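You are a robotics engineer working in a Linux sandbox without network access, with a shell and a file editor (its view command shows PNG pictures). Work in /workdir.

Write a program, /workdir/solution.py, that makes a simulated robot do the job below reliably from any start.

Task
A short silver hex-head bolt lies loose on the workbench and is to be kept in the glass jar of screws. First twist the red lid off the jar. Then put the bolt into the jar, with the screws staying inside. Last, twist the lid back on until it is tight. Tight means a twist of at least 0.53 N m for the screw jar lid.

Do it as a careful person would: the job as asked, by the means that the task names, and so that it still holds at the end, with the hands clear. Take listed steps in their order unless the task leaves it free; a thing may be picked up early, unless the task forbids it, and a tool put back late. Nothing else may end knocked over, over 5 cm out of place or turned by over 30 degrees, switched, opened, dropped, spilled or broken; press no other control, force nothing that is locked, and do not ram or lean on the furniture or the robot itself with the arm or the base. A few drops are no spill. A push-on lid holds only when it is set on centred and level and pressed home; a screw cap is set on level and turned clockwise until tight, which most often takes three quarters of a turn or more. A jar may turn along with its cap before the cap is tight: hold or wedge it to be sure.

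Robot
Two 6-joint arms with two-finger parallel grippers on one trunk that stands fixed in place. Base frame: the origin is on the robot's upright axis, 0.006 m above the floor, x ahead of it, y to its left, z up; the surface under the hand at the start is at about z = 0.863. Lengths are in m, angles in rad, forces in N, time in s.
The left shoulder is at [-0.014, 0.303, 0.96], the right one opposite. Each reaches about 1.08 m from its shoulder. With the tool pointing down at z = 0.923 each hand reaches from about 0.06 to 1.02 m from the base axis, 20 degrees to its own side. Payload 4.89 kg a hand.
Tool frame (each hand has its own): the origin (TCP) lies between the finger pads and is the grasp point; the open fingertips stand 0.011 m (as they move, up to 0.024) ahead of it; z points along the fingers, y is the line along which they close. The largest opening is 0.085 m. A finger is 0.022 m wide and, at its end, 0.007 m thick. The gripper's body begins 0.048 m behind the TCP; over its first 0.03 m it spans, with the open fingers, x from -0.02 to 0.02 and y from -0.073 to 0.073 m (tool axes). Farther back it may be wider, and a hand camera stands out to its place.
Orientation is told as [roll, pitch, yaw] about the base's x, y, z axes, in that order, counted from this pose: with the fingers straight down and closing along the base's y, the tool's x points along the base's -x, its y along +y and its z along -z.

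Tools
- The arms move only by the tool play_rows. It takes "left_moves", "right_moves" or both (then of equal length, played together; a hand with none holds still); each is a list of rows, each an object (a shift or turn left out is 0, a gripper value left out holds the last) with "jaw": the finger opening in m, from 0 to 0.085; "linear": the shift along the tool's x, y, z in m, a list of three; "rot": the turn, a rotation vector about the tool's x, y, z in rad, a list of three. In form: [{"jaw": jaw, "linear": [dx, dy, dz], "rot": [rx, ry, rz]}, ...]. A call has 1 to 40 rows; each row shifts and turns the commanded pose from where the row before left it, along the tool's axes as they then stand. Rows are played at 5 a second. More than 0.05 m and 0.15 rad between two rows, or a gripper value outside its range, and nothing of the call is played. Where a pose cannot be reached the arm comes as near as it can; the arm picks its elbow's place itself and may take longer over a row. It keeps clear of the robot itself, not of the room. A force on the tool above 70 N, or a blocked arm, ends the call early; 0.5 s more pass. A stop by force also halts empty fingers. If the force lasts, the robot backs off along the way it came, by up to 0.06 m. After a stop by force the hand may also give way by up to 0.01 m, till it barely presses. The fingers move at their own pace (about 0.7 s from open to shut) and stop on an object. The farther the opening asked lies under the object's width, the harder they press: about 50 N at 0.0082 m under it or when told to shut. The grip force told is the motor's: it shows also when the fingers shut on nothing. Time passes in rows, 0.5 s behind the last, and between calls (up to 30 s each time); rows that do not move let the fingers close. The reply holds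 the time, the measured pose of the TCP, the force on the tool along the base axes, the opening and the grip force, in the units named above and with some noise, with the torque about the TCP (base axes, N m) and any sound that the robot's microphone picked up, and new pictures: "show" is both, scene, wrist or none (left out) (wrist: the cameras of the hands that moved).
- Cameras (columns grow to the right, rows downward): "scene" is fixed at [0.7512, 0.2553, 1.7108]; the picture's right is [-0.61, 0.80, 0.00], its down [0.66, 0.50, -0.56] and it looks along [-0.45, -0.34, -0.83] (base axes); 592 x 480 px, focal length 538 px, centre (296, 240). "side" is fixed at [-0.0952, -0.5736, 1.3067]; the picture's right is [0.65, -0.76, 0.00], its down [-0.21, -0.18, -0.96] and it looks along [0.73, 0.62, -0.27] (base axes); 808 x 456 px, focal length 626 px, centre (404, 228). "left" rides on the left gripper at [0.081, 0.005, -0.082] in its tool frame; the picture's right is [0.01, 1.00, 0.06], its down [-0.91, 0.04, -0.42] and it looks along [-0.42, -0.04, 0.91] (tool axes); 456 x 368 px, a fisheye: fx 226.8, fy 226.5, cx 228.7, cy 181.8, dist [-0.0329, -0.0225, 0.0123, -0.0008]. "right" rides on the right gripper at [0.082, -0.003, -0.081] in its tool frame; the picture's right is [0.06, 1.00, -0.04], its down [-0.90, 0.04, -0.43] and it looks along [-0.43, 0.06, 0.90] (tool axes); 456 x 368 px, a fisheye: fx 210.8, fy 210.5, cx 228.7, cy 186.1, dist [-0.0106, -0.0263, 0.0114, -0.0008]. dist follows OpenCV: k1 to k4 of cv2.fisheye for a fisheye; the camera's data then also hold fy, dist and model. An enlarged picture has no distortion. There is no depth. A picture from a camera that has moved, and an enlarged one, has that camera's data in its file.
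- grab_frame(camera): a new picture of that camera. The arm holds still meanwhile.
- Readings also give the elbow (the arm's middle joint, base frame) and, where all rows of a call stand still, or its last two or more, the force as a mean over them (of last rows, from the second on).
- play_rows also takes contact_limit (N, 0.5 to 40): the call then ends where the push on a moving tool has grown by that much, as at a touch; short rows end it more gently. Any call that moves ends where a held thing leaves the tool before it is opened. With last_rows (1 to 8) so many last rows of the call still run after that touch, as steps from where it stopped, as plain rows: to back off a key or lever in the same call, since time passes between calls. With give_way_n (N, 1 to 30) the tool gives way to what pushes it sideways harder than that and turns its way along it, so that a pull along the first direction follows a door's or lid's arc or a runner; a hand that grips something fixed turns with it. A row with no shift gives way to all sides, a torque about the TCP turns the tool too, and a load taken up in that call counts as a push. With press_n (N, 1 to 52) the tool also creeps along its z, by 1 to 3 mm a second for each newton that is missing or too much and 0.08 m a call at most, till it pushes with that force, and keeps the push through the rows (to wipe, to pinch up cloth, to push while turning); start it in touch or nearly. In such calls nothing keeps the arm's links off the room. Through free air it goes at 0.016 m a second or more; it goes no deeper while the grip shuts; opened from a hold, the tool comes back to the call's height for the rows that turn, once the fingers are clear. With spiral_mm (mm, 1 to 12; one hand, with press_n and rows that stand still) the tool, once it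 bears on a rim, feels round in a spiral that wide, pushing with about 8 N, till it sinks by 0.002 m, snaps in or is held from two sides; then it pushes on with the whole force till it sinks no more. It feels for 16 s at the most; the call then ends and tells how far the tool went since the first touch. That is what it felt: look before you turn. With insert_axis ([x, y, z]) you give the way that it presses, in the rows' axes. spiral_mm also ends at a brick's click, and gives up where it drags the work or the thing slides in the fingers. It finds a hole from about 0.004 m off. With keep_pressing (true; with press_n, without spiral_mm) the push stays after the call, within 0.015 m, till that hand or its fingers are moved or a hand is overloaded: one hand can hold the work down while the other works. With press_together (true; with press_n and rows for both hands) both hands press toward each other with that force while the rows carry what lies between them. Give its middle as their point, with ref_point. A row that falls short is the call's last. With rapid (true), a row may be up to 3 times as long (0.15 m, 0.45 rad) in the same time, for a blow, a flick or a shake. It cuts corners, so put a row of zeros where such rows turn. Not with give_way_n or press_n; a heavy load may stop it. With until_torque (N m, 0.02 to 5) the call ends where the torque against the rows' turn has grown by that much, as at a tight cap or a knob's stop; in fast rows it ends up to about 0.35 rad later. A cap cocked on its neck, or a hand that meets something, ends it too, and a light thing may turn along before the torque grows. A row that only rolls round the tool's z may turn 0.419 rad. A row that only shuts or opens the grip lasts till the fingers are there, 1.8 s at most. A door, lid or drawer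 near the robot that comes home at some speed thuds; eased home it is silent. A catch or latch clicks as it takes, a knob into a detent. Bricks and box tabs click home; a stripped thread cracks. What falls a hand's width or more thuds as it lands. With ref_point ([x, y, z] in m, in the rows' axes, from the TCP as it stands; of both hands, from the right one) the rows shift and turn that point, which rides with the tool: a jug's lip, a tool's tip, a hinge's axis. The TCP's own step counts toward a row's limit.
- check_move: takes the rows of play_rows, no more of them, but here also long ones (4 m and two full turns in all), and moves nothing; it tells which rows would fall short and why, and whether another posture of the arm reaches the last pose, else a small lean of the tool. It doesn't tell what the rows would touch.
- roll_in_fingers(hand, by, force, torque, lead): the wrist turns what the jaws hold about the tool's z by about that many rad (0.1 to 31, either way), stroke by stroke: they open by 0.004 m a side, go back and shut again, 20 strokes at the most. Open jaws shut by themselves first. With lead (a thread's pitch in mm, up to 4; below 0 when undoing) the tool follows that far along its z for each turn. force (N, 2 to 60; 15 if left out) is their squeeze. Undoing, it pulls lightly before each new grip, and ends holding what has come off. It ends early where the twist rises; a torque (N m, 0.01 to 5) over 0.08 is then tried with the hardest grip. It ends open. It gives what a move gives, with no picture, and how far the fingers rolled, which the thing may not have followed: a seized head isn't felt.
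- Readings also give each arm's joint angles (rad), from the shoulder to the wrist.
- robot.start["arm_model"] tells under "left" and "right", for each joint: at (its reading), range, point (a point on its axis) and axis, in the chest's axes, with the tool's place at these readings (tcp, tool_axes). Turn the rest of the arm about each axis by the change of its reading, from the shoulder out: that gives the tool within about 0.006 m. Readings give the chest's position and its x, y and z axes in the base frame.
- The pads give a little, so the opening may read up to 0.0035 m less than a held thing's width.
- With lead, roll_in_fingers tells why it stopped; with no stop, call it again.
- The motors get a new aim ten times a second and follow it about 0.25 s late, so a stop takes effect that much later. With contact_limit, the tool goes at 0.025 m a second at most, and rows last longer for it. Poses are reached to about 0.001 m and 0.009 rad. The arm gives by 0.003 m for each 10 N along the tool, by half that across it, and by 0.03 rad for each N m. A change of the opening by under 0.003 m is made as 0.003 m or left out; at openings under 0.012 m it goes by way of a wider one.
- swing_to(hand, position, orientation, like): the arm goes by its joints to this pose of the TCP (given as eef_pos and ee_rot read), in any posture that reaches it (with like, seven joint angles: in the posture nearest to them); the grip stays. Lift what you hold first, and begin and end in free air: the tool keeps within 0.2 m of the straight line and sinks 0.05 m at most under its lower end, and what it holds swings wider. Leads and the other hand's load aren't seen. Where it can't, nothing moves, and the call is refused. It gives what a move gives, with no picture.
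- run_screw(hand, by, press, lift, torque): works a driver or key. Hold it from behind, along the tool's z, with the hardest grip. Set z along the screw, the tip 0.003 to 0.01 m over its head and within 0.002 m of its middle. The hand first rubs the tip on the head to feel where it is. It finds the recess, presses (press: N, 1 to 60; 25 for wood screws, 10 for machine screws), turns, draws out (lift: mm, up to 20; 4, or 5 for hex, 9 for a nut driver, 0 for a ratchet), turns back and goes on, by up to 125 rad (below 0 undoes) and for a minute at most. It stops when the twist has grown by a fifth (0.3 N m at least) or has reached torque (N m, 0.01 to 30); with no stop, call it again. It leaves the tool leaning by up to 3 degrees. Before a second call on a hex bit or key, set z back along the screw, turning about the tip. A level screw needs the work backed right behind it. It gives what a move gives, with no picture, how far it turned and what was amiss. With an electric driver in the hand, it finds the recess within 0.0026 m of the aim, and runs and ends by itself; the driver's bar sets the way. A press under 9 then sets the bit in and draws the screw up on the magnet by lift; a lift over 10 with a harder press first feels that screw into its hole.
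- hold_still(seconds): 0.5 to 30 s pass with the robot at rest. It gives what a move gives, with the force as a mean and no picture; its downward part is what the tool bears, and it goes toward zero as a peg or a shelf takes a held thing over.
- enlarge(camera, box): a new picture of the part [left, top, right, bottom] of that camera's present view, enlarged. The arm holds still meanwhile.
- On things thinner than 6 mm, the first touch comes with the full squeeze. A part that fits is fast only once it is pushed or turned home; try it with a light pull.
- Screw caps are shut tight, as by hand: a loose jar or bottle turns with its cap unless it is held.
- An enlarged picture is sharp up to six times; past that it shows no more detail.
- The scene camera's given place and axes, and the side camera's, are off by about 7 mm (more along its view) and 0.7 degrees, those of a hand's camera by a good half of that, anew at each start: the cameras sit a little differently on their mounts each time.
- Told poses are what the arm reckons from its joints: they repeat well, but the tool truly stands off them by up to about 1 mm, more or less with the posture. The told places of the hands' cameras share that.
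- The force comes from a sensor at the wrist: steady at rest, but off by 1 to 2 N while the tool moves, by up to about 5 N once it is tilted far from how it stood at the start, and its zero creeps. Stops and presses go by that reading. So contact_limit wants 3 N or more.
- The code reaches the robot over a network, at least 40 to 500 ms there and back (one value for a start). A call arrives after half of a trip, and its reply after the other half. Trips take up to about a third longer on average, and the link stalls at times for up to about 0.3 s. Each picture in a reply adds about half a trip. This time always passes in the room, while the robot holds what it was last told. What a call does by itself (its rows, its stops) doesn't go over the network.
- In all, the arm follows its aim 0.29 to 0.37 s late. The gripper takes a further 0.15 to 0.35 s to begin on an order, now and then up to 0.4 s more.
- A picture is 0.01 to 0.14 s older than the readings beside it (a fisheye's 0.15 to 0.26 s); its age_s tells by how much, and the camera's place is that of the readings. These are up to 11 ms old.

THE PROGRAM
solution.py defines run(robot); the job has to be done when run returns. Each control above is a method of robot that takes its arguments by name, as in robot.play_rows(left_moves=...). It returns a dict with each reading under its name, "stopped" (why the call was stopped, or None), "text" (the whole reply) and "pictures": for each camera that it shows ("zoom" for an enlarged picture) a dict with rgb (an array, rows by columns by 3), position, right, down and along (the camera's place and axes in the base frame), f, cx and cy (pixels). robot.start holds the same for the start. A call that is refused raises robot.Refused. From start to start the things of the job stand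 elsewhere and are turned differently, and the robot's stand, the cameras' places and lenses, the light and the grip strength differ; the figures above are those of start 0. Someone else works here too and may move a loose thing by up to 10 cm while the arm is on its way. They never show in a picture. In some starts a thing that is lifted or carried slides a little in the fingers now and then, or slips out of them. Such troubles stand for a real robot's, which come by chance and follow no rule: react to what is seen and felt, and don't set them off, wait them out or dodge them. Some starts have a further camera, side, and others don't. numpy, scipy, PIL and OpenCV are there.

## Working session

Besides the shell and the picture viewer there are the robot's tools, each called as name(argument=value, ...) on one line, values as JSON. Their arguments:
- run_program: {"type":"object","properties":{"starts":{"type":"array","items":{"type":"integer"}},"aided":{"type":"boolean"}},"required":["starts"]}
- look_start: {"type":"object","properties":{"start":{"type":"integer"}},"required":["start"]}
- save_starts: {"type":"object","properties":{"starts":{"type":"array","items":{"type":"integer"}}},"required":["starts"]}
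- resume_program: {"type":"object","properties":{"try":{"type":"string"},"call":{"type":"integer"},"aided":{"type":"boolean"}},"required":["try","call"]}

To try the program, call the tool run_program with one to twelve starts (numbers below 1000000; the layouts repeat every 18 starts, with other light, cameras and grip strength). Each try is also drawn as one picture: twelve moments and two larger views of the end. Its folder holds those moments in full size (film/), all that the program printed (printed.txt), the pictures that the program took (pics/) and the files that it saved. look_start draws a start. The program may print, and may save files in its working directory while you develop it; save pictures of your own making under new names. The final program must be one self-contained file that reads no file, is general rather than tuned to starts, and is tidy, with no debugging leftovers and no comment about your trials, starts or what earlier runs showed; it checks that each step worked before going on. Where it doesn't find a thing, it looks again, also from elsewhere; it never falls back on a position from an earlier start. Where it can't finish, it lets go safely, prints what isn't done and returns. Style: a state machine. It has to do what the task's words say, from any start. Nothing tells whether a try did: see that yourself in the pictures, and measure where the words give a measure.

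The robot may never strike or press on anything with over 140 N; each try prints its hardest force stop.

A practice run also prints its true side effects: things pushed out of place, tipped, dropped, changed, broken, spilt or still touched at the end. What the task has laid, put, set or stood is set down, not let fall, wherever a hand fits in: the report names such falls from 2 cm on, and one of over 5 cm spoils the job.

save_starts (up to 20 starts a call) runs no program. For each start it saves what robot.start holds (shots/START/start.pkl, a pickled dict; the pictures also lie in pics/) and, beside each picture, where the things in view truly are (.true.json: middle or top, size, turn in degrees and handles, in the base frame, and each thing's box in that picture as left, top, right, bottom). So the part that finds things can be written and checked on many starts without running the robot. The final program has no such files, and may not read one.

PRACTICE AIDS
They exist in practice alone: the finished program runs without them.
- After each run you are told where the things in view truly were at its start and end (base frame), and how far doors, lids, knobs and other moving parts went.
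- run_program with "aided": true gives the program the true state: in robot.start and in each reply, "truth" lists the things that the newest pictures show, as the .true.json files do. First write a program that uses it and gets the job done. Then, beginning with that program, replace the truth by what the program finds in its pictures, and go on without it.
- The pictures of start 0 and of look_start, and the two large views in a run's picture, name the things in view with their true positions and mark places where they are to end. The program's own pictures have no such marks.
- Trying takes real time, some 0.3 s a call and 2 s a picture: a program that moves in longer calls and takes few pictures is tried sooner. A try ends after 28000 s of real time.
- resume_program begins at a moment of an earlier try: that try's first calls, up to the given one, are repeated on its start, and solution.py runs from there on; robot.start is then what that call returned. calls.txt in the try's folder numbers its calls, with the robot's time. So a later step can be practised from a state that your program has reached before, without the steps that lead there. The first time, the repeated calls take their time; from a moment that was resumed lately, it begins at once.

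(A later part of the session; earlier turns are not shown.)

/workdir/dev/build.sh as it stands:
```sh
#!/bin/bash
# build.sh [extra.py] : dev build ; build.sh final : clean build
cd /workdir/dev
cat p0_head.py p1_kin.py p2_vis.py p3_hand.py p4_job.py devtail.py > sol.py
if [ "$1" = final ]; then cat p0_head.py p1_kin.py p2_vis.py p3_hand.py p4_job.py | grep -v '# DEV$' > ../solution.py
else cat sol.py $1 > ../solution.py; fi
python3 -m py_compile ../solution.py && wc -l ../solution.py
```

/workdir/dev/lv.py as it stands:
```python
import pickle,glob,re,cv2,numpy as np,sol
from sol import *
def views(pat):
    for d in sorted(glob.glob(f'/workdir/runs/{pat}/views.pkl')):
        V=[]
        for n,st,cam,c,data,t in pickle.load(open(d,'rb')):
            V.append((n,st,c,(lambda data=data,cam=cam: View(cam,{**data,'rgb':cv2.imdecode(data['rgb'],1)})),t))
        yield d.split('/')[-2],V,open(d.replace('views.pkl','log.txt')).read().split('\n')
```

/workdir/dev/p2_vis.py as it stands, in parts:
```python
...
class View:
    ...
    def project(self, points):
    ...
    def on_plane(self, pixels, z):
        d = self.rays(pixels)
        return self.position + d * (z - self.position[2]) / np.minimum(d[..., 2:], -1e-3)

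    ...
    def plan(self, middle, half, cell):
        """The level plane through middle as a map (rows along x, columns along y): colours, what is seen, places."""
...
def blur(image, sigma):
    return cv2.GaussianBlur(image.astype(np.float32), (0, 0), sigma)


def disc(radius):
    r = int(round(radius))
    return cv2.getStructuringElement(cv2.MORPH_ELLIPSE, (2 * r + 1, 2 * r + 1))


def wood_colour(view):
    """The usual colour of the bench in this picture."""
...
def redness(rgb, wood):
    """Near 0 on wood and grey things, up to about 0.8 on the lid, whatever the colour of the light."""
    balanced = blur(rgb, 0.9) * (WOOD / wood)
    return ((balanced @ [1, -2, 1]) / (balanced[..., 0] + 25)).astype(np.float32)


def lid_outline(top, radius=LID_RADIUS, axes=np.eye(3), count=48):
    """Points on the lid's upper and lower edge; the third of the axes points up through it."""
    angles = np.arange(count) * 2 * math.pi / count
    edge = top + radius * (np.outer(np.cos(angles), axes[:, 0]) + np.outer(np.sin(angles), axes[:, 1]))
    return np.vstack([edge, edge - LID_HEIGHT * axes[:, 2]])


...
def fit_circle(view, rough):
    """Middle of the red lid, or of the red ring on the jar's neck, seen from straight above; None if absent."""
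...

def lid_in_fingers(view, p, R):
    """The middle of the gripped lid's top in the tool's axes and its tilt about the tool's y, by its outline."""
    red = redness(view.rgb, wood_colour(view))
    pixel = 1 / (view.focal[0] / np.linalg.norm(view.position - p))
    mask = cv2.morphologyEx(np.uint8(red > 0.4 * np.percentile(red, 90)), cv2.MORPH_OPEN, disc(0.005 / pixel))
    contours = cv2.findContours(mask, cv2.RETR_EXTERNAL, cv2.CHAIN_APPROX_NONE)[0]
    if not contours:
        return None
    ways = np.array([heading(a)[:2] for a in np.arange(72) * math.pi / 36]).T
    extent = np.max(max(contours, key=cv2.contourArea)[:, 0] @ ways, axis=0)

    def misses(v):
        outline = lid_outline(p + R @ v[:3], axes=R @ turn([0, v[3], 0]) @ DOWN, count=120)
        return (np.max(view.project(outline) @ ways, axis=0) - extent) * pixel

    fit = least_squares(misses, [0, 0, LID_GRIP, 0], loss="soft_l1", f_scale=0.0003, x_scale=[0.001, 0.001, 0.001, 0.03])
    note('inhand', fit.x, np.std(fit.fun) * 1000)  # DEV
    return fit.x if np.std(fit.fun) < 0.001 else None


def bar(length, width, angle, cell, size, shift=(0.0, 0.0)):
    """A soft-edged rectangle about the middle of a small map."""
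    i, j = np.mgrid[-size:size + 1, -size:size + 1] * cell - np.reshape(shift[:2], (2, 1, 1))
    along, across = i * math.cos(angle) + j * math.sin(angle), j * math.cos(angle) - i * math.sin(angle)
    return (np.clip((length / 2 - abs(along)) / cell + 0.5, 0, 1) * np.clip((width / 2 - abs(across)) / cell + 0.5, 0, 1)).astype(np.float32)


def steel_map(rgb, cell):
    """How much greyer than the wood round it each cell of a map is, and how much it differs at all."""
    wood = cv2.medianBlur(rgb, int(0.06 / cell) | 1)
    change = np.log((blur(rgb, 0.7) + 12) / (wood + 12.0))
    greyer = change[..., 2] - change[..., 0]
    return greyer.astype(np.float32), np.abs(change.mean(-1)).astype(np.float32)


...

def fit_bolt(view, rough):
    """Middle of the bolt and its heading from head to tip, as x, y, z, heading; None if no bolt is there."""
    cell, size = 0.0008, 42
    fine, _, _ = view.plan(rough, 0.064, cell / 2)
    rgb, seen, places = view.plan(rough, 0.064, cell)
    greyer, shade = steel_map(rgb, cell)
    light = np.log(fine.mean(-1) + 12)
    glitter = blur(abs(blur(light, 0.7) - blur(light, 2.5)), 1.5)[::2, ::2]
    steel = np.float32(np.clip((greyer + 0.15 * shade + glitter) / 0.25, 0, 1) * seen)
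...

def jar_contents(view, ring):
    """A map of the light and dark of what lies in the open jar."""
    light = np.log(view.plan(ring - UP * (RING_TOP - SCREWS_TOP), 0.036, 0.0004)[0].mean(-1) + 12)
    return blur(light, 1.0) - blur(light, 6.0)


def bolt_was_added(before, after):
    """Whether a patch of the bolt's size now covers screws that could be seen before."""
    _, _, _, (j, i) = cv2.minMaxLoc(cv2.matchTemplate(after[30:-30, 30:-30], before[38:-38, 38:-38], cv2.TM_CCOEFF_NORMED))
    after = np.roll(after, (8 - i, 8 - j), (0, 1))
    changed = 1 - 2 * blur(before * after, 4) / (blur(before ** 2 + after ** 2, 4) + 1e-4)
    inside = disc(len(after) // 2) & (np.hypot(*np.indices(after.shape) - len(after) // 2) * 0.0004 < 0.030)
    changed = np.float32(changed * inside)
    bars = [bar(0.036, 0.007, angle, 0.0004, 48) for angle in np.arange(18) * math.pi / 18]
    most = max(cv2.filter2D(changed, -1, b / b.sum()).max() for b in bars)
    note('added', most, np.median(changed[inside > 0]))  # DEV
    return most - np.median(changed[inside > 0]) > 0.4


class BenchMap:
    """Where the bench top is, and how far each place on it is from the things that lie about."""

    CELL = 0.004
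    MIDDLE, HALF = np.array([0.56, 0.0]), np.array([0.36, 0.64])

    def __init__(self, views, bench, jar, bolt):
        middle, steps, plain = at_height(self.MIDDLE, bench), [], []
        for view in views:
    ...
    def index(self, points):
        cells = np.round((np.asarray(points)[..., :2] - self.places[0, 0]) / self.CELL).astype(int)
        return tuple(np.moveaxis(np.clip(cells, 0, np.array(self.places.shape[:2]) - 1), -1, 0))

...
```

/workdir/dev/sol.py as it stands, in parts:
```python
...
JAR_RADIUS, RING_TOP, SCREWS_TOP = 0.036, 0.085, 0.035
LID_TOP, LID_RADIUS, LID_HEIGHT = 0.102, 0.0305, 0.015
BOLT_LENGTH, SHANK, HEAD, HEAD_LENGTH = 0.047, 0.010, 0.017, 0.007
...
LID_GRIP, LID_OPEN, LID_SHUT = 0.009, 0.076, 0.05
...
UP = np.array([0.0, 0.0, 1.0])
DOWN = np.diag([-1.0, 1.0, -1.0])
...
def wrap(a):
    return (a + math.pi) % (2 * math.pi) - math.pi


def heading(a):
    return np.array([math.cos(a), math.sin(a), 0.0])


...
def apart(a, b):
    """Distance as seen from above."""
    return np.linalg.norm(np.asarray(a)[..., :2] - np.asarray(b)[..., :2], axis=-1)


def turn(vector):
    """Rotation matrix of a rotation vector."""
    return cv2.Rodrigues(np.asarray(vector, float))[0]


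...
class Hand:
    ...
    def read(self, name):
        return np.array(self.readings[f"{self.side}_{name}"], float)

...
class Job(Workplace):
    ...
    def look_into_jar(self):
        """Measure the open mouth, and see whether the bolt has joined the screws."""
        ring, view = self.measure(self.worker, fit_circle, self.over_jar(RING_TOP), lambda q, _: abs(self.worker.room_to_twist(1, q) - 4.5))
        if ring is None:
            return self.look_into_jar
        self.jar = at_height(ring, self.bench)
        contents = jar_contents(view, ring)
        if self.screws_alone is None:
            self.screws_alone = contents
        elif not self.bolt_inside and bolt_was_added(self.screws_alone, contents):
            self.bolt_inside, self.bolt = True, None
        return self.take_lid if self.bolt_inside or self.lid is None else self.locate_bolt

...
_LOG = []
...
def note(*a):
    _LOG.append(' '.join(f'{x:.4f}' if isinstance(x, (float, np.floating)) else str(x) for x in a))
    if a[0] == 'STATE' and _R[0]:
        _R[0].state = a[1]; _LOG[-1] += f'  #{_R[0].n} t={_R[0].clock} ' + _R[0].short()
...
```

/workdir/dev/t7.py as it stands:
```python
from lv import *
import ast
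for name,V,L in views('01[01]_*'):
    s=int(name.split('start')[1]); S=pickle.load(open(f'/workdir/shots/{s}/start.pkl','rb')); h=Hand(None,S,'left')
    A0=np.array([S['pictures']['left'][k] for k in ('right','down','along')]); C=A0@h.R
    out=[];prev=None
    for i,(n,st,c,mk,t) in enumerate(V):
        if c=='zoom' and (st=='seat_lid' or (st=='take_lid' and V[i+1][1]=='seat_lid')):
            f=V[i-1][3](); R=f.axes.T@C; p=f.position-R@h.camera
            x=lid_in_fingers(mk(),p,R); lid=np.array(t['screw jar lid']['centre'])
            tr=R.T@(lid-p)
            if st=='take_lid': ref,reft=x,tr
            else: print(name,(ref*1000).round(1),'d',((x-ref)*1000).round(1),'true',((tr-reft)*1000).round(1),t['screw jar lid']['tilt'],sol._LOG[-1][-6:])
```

View /workdir/pics/m.png

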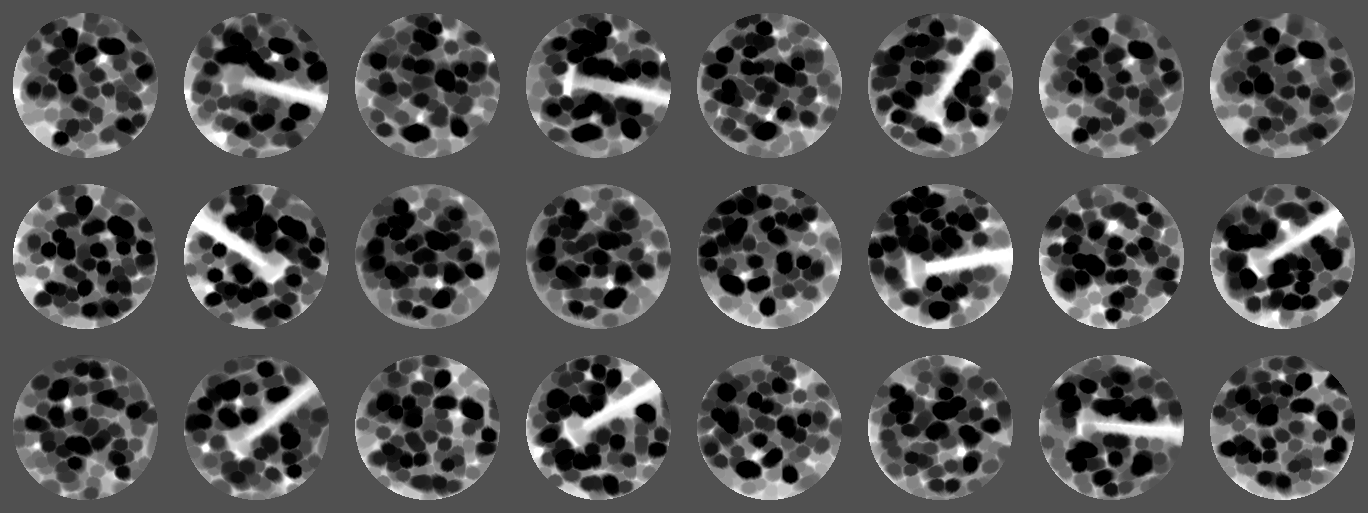

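```bash
cd /workdir/dev && python3 - <<'E'
s=open('p2_vis.py').read()
a=s.index('def jar_contents'); b=s.index('class BenchMap')
s=s[:a]+'''def jar_contents(view, ring):
    """A map of the open jar that is dark over the thin screws and light over anything broad."""
    cell = 0.0004
    light = np.log(view.plan(ring - UP * (RING_TOP - SCREWS_TOP), 0.034, cell)[0].mean(-1) + 12)
    inside = np.hypot(*np.indices(light.shape) - len(light) // 2) * cell < 0.031
    broad = cv2.erode(blur(light, 1.5), disc(0.002 / cell))
    return (broad - np.median(broad[inside])) * inside


def bolt_was_added(before, after):
    """Whether a broad bar now lies where only screws could be seen before."""
    bars = [bar(0.024, 0.004, angle, 0.0004, 32) for angle in np.arange(18) * math.pi / 18]
    lighter = max(cv2.filter2D(after - before, -1, b / b.sum()).max() for b in bars)
    note('added', lighter)  # DEV
    return lighter > 0.45


'''+s[b:]
open('p2_vis.py','w').write(s)
E
./build.sh
cat > t8.py <<'E'
from lv import *
import sys
for name,V,L in views(sys.argv[1]):
    Z=[(mk(),t) for n,st,c,mk,t in V if st=='look_into_jar' and c=='zoom']
    M=[]
    for v,t in Z:
        j=np.array(t['screw jar']['centre']); ring=fit_circle(v,j+UP*(0.085-0.049)); M.append(jar_contents(v,ring))
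        if len(M)>1:
            bolt_was_added(M[0],M[-1]); bolt_was_added(M[-1],M[0]); print(name[9:],apart(t['short hex bolt']['centre'],j)<.03,sol._LOG[-2][6:10],sol._LOG[-1][6:10],end='; ')
E
python3 t8.py '01[01]_*'
cat > t7b.py <<'E'
from lv import *
ims=[]
for name,V,L in views('011_*'):
    for i,(n,st,c,mk,t) in enumerate(V):
        if c=='zoom' and (st=='seat_lid' or (st=='take_lid' and V[i+1][1]=='seat_lid')):
            v=mk(); red=redness(v.rgb,wood_colour(v)); im=v.rgb[...,::-1].copy()
            mask = cv2.morphologyEx(np.uint8(red > 0.4 * np.percentile(red, 90)), cv2.MORPH_OPEN, disc(0.005 / (0.115/v.focal[0])))
            cv2.drawContours(im,cv2.findContours(mask,0,1)[0],-1,(0,255,0),2)
            ims.append(cv2.resize(im,(240,240)))
            if st=='seat_lid': break
print(v.size,v.focal)
cv2.imwrite('/workdir/pics/m.png',np.vstack([np.hstack(ims[i:i+6]) for i in range(0,18,6)]))
E
python3 t7b.py
```

```text
1297 ../solution.py
0 True 0.90 0.45; 1 True 0.85 0.49; 10 True 1.14 0.46; 10 True 1.14 0.46; 11 False 0.10 0.07; 11 True 0.74 0.35; 12 True 1.16 0.45; 2 False 0.12 0.06; 3 True 1.15 0.43; 4 True 1.02 0.47; 4 True 1.01 0.47; 5 True 0.93 0.38; 6 True 0.98 0.33; 8 True 1.00 0.48; 9 True 0.76 0.51; 9 True 0.73 0.45; [456 456] [569.6 569.6]
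```

View /workdir/pics/m.png

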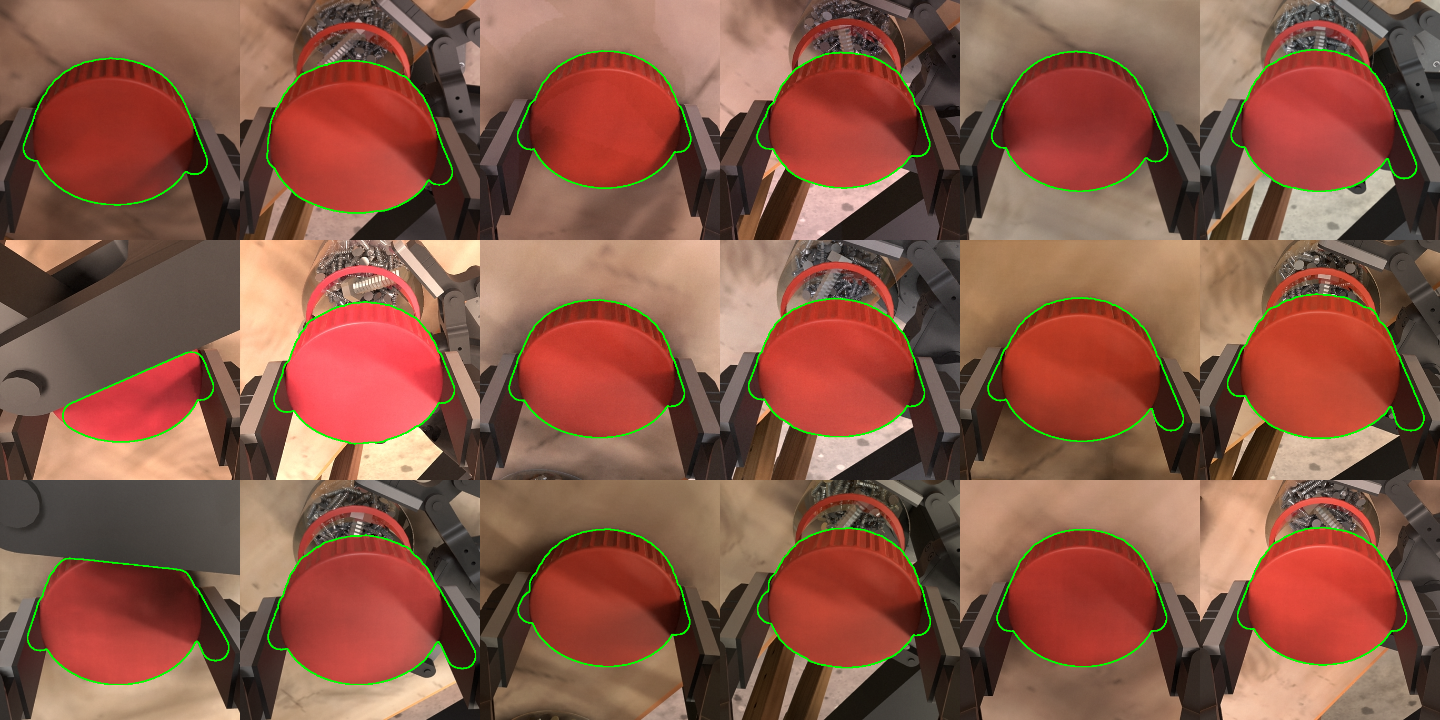

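```bash
cd /workdir/dev && python3 - <<'E'
s=open('p2_vis.py').read()
a=s.index('def lid_in_fingers'); b=s.index('def bar(length')
s=s[:a]+'''def lid_in_fingers(view, p, R):
    """The gripped lid's top in the tool's axes and its tilt about the tool's y, by its outline; None if that is hidden."""
    red = redness(view.rgb, wood_colour(view))
    pixel = np.linalg.norm(view.position - p) / view.focal[0]
    mask = cv2.morphologyEx(np.uint8(red > 0.55 * np.percentile(red, 85)), cv2.MORPH_OPEN, disc(0.007 / pixel))
    contours = cv2.findContours(mask, cv2.RETR_EXTERNAL, cv2.CHAIN_APPROX_NONE)[0]
    if not contours:
        return None
    ways = np.array([heading(a)[:2] for a in np.arange(120) * math.pi / 60]).T
    extents = max(contours, key=cv2.contourArea)[::4, 0] @ ways

    def misses(v):
        outline = lid_outline(p + R @ v[:3], R @ turn([0, v[3], 0]) @ DOWN)
        return np.max(extents - np.max(view.project(outline) @ ways, axis=0), axis=1) * pixel

    pose = [0, 0, LID_GRIP, 0]
    for scale in (0.003, 0.001, 0.0003):
        pose = least_squares(misses, pose, loss="cauchy", f_scale=scale, x_scale=[0.001, 0.001, 0.001, 0.03]).x
    note('inhand', pose, np.mean(abs(misses(pose)) < 0.0006))  # DEV
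    return pose if np.mean(abs(misses(pose)) < 0.0006) > 0.75 else None


'''+s[b:]
s=s.replace('''def lid_outline(top, radius=LID_RADIUS, axes=np.eye(3), count=48):''','''def lid_outline(top, axes=np.eye(3)):''').replace('''    angles = np.arange(count) * 2 * math.pi / count
    edge = top + radius * (''','''    angles = np.arange(120) * math.pi / 60
    edge = top + LID_RADIUS * (''')
open('p2_vis.py','w').write(s)
E
./build.sh; sed -i "s/            else: print(name/            elif ref is None or x is None: print(name,sol._LOG[-2:])\n            else: print(name/" t7.py; python3 t7.py
```

```text
1299 ../solution.py
010_start0 [-2.4 -1.2  6.8  5.5] d [ 0.6  0.3 -0.4  0.6] true [ 0.7 -0.6  0.1] 0 0.9320
011_start1 ['inhand [0.0042 0.0004 0.0018 0.0358] 0.7453', 'inhand [ 0.0045  0.0006 -0.0017  0.0293] 0.9050']
011_start10 [-1.5 -3.1 12.5 23.1] d [ 0.3  0.1 -0.2 -0.4] true [ 0.9 -0.9  0.6] 1 0.8528
011_start10 [-1.8 -3.  11.7 24.1] d [ 0.5  0.1 -0.6  9.1] true [ 0.2 -1.2  0.5] 0 0.8462
011_start11 [ 2.   3.1  9.3 37. ] d [ 0.7  0.3 -1.1 21.8] true [ 0.6 -0.9  0.7] 0 0.8431
011_start12 ['inhand [-0.0176  0.0073  0.0079  0.4386] 0.3567', 'inhand [0.0017 0.0002 0.0067 0.0458] 0.7476']
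011_start3 [ 0.8 -1.6  8.2 59.6] d [ 0.1  0.1  0.1 -4. ] true [0.6 0.7 0.6] 0 0.8621
011_start4 [ 6.   4.4  7.4 62.8] d [ 0.3  0.2 -0.2  2.5] true [ 0.2 -0.4  0.1] 0 0.7559
011_start4 ['inhand [0.0054 0.0044 0.0079 0.047 ] 0.7452', 'inhand [0.0058 0.0046 0.0072 0.0585] 0.7536']
011_start6 ['inhand [ 0.0032 -0.0018 -0.0046  0.3933] 0.3810', 'inhand [ 0.006  -0.0012  0.0049  0.035 ] 0.8565']
011_start8 [-1.5 -4.2 11.6 27.3] d [ 0.3 -0.  -0.3 -0.5] true [-0.1 -0.8 -0. ] 0 0.8458
011_start9 [-0.   2.7 12.2 46.7] d [ 0.2  0.1 -0.3  6.3] true [-0.  -0.4  0.4] 0 0.7990
011_start9 [-0.4  2.7 11.7 42.2] d [ 0.2  0.1 -0.1  1.8] true [-0.1 -1.   0.3] 0 0.7688
```

```bash
cd /workdir/dev && python3 - <<'E'
s=open('p2_vis.py').read()
s=s.replace("< 0.0006) > 0.75 else None","< 0.0006) > 0.6 else None")
a=s.index('def fit_bolt'); b=s.index('def jar_contents')
s=s[:a]+'''def match_bolt(view, rough):
    """The best match for the bolt near a place: how alike it is, from 0 to 1, and its x, y, z and heading.

    The heading runs from head to tip; it is nan for a bolt that stands on its head.
    """
    cell, size = 0.0008, 42
    fine, _, _ = view.plan(rough, 0.072, cell / 2)
    rgb, seen, places = view.plan(rough, 0.072, cell)
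    greyer, shade = steel_map(rgb, cell)
    light = np.log(fine.mean(-1) + 12)
    glitter = blur(abs(blur(light, 0.7) - blur(light, 2.5)), 1.5)[::2, ::2]
    steel = np.float32(np.clip((greyer + 0.15 * shade + glitter) / 0.25, 0, 1) * seen)

    def likeness(part, outline, angle, shift=np.zeros(2)):
        length, width, head = outline
        at_head = shift - heading(angle)[:2] * (length - head) / 2
        shape = np.maximum(bar(length, width, angle, cell, size, shift), bar(head, HEAD, angle, cell, size, at_head))
        window = bar(length + 0.014, HEAD + 0.009, angle, cell, size, shift)
        shape = (shape - shape.sum() / window.sum()) * window
        match, total, squares = (cv2.matchTemplate(a, k, cv2.TM_CCORR) for a, k in ((part, shape), (part, window), (part ** 2, window)))
        return match / np.linalg.norm(shape) / np.sqrt(np.maximum(squares - total ** 2 / window.sum(), 0) + 0.01 * window.sum())

    def best(outline, angles):
        scores = np.array([likeness(steel, outline, angle) for angle in angles])
        n, i, j = np.unravel_index(np.argmax(scores), scores.shape)
        part = steel[i:i + 2 * size + 1, j:j + 2 * size + 1]
        fit = minimize(lambda v: -likeness(part, outline, angles[n] + 0.06 * v[2], v[:2] * cell).item(), np.zeros(3),
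                       method="Nelder-Mead", options={"initial_simplex": np.eye(4, 3), "xatol": 0.05, "fatol": 1e-3})
        return -fit.fun, np.array([*(places[i + size, j + size, :2] + fit.x[:2] * cell), rough[2], wrap(angles[n] + 0.06 * fit.x[2])])

    lying = best((BOLT_LENGTH, SHANK, HEAD_LENGTH), np.arange(48) * math.pi / 24)
    foot, height = lying[1][:2], view.position[2] - rough[2]
    nearer = height / (height - BOLT_LENGTH + SHANK / 2)
    for _ in range(3):
        slant = (foot - view.position[:2]) * (nearer - 1)
        length = min(np.linalg.norm(slant) + HEAD, BOLT_LENGTH)
        score, middle = best((length, SHANK * nearer ** 0.7, HEAD - 0.002), [math.atan2(slant[1], slant[0])])
        foot = middle[:2] - slant / 2
    note('boltfit', lying[0], score)  # DEV
    return lying if lying[0] >= score else (score, np.array([*foot, rough[2], math.nan]))


def fit_bolt(view, rough):
    likeness, bolt = match_bolt(view, rough)
    return bolt if likeness >= 0.7 else None


'''+s[b:]
open('p2_vis.py','w').write(s)
E
./build.sh
cat > t9.py <<'E'
from lv import *
import sys
from multiprocessing import Pool
cv2.setNumThreads(1)
J=[]
for pat in sys.argv[1:]:
  for name,V,L in views(pat):
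    z=float(re.findall(r'jar\[[^]]*, ([\d.]+)\]',L[0])[0])-.049+.005
    for n,st,c,mk,t in V:
        if c=='zoom' and st in('survey','locate_bolt','find_bolt'): J.append((name,n,mk(),t.get('short hex bolt'),z))
def f(k):
    name,n,v,b,z=J[k]; place=v.on_plane(v.size/2.,z); s,x=match_bolt(v,place)
    top=apart(v.position,place)<.02
    return k,s,x,top,apart(x,b['centre']) if b else 9,sol._LOG[-1]
with Pool() as P: Rr=P.map(f,range(len(J)))
T=[r for r in Rr if r[4]<.025]; F=[r for r in Rr if r[4]>=.025]
ly=lambda r:J[r[0]][3]['tilt']<45
print('true top',sorted(round(float(r[1]),2) for r in T if r[3] and ly(r))[:25],'maxerr',max(r[4] for r in T if r[3] and ly(r)))
print('true other',sorted(round(float(r[1]),2) for r in T if not r[3] and ly(r))[:25])
print('wrong kind/heading',[(J[r[0]][:2],r[3],r[5]) for r in T if ly(r) and not abs(wrap(r[2][3]-np.radians(J[r[0]][3]['yaw'])))<.2])
print('standing',[(int(r[3]),r[5][8:],round(float(r[4]),3)) for r in T if not ly(r)][:14])
F.sort(key=lambda r:-r[1]); print('false',[(round(float(r[1]),2),'S' if np.isnan(r[2][3]) else 'L') for r in F[:24]])
ims=[]
for r in F[:12]+sorted(T,key=lambda r:r[1])[:6]:
    v=J[r[0]][2]; im=v.rgb[...,::-1].copy(); cv2.circle(im,tuple(v.project(r[2][:3]).astype(int).tolist()),5,(0,255,0),2); im=cv2.resize(im,(240,240)); cv2.putText(im,f'{J[r[0]][0][9:]}#{J[r[0]][1]} {r[5][8:]}',(2,14),0,.5,(255,255,255),1); ims.append(im)
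while len(ims)%6: ims.append(ims[0]*0)
cv2.imwrite('/workdir/pics/m.png',np.vstack([np.hstack(ims[i:i+6]) for i in range(0,len(ims),6)]))
E
time python3 t9.py '01[01]_*'
```

```text
1312 ../solution.py
true top [0.78, 0.78, 0.79, 0.81, 0.81, 0.81, 0.81, 0.86, 0.86, 0.86, 0.87, 0.87, 0.87, 0.87, 0.87, 0.88, 0.88, 0.88, 0.88, 0.88, 0.89, 0.91] maxerr 0.006971451287497195
true other [0.71, 0.77, 0.8, 0.81, 0.81, 0.82, 0.82, 0.82, 0.84, 0.85, 0.85, 0.89, 0.89, 0.9, 0.9]
wrong kind/heading [(('011_start11', 83), np.True_, 'boltfit 0.8096 0.5922')]
standing [(1, '0.5214 0.8414', 0.003), (0, '0.5197 0.8453', 0.003), (0, '0.7188 0.8533', 0.007), (0, '0.7088 0.8434', 0.007), (0, '0.8415 0.8969', 0.017), (1, '0.4685 0.8778', 0.004), (1, '0.4649 0.8765', 0.004), (0, '0.7137 0.8461', 0.007), (0, '0.7105 0.8467', 0.007), (0, '0.8433 0.8975', 0.017), (1, '0.4722 0.8853', 0.004), (1, '0.4734 0.8837', 0.004), (0, '0.7093 0.8439', 0.007), (0, '0.7082 0.8449', 0.007)]
false [(0.73, 'S'), (0.72, 'L'), (0.71, 'S'), (0.7, 'S'), (0.69, 'L'), (0.68, 'S'), (0.68, 'L'), (0.68, 'L'), (0.67, 'S'), (0.66, 'L'), (0.65, 'L'), (0.65, 'L'), (0.65, 'L'), (0.65, 'L'), (0.65, 'L'), (0.65, 'L'), (0.65, 'L'), (0.65, 'L'), (0.64, 'L'), (0.63, 'L'), (0.63, 'L'), (0.63, 'L'), (0.63, 'S'), (0.63, 'L')]
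real	0m37.144s
user	1m10.452s
sys	0m0.890s
```

View /workdir/pics/m.png

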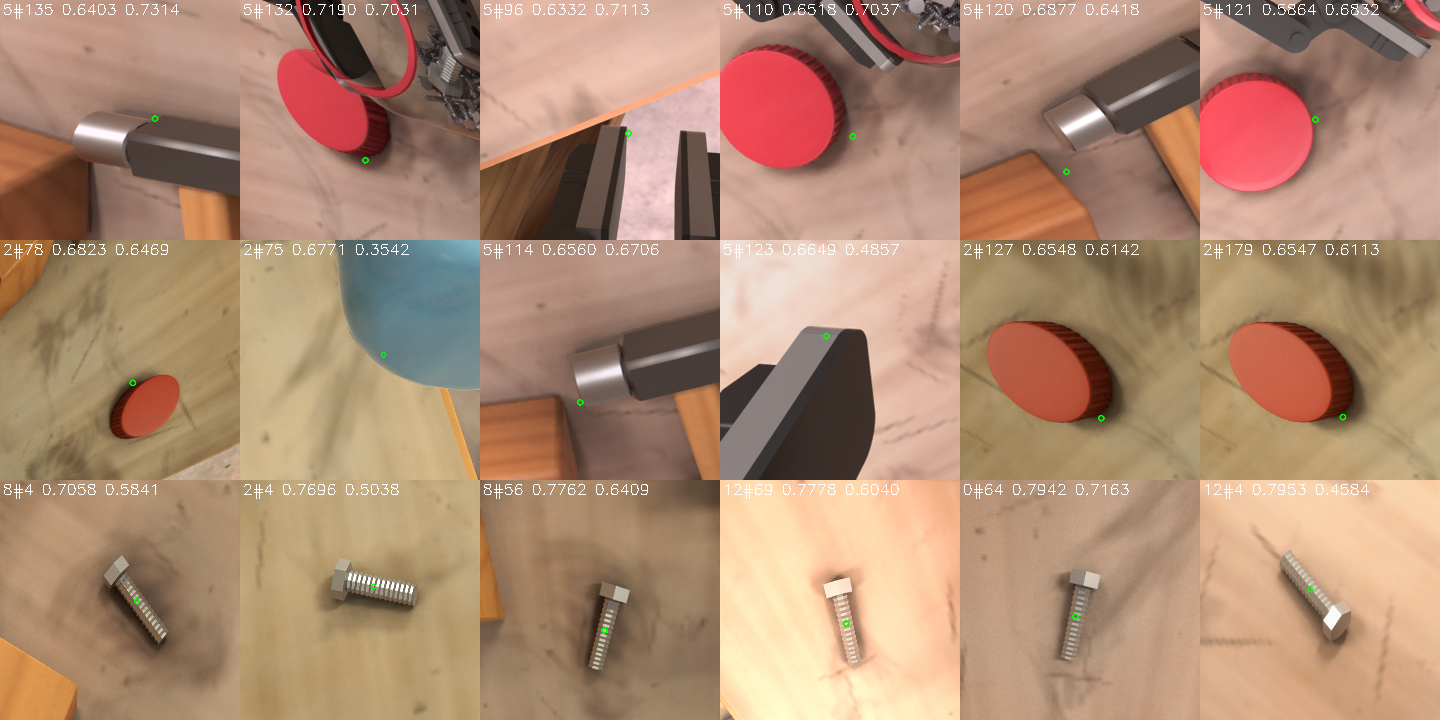

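```bash
cd /workdir/dev && python3 - <<'E'
s=open('p2_vis.py').read()
s=s.replace('''def match_bolt(view, rough):''','''def thread_stripes(view, bolt):
    """The contrast of the fine, even stripes that a thread makes along the shank."""
    along, step = heading(bolt[3]), 0.0002
    lines = bolt[:3] + np.outer(np.arange(-0.014, 0.016, step), along) + np.arange(-3, 4)[:, None, None] * 0.001 * np.cross(UP, along)
    pixels = view.project(lines)
    light = map_coordinates(np.log(view.rgb.mean(-1) + 12), [pixels[..., 1], pixels[..., 0]], order=1, mode="nearest")
    taper = np.hanning(light.shape[1])
    spectrum = abs(np.fft.rfft((light - light.mean(1, keepdims=True)) * taper, 512)).mean(0) / taper.sum()
    per_mm = np.fft.rfftfreq(512, step * 1000)
    band = spectrum[(per_mm > 0.28) & (per_mm < 0.62)]
    note('stripes', band.max() - 2 * np.median(band), per_mm[(per_mm > 0.28)][np.argmax(band)])  # DEV
    return band.max() - 2 * np.median(band)


def match_bolt(view, rough):''')
open('p2_vis.py','w').write(s)
E
./build.sh; cat > t10.py <<'E'
exec(open('t9.py').read().split('ly=lambda')[0])
def g(r):
    thread_stripes(J[r[0]][2],r[2]); return tuple(round(float(x),3) for x in sol._LOG[-1].split()[1:])+(J[r[0]][2].name[0],)
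print(sorted(g(r) for r in T if not np.isnan(r[2][3])))
print(sorted(g(r) for r in F if not np.isnan(r[2][3]))[-10:])
E
python3 t10.py '01[01]_*'
```

```text
1326 ../solution.py
[(0.009, 0.361, 'l'), (0.012, 0.361, 's'), (0.014, 0.361, 'l'), (0.019, 0.342, 'l'), (0.026, 0.371, 's'), (0.032, 0.361, 'l'), (0.033, 0.352, 'l'), (0.038, 0.352, 'l'), (0.039, 0.361, 's'), (0.039, 0.371, 'l'), (0.04, 0.352, 'l'), (0.042, 0.361, 'l'), (0.042, 0.371, 's'), (0.043, 0.361, 'l'), (0.044, 0.361, 'l'), (0.045, 0.352, 'l'), (0.046, 0.352, 'l'), (0.047, 0.352, 'l'), (0.047, 0.361, 's'), (0.054, 0.352, 'l'), (0.059, 0.352, 'l'), (0.061, 0.371, 's'), (0.069, 0.352, 'l'), (0.07, 0.352, 'l'), (0.07, 0.361, 'l'), (0.071, 0.352, 'l'), (0.071, 0.361, 'l'), (0.074, 0.361, 'l'), (0.077, 0.352, 'l'), (0.077, 0.361, 'l'), (0.098, 0.361, 'l'), (0.101, 0.352, 's'), (0.105, 0.371, 'l'), (0.113, 0.352, 'l'), (0.117, 0.352, 'l'), (0.129, 0.352, 's'), (0.153, 0.352, 's')]
[(0.0, 0.459, 'l'), (-0.0, 0.459, 's'), (-0.0, 0.527, 's'), (0.001, 0.283, 'l'), (0.001, 0.283, 'l'), (0.001, 0.293, 'l'), (0.001, 0.293, 's'), (0.002, 0.283, 'l'), (0.002, 0.283, 'l'), (0.002, 0.303, 's')]
```

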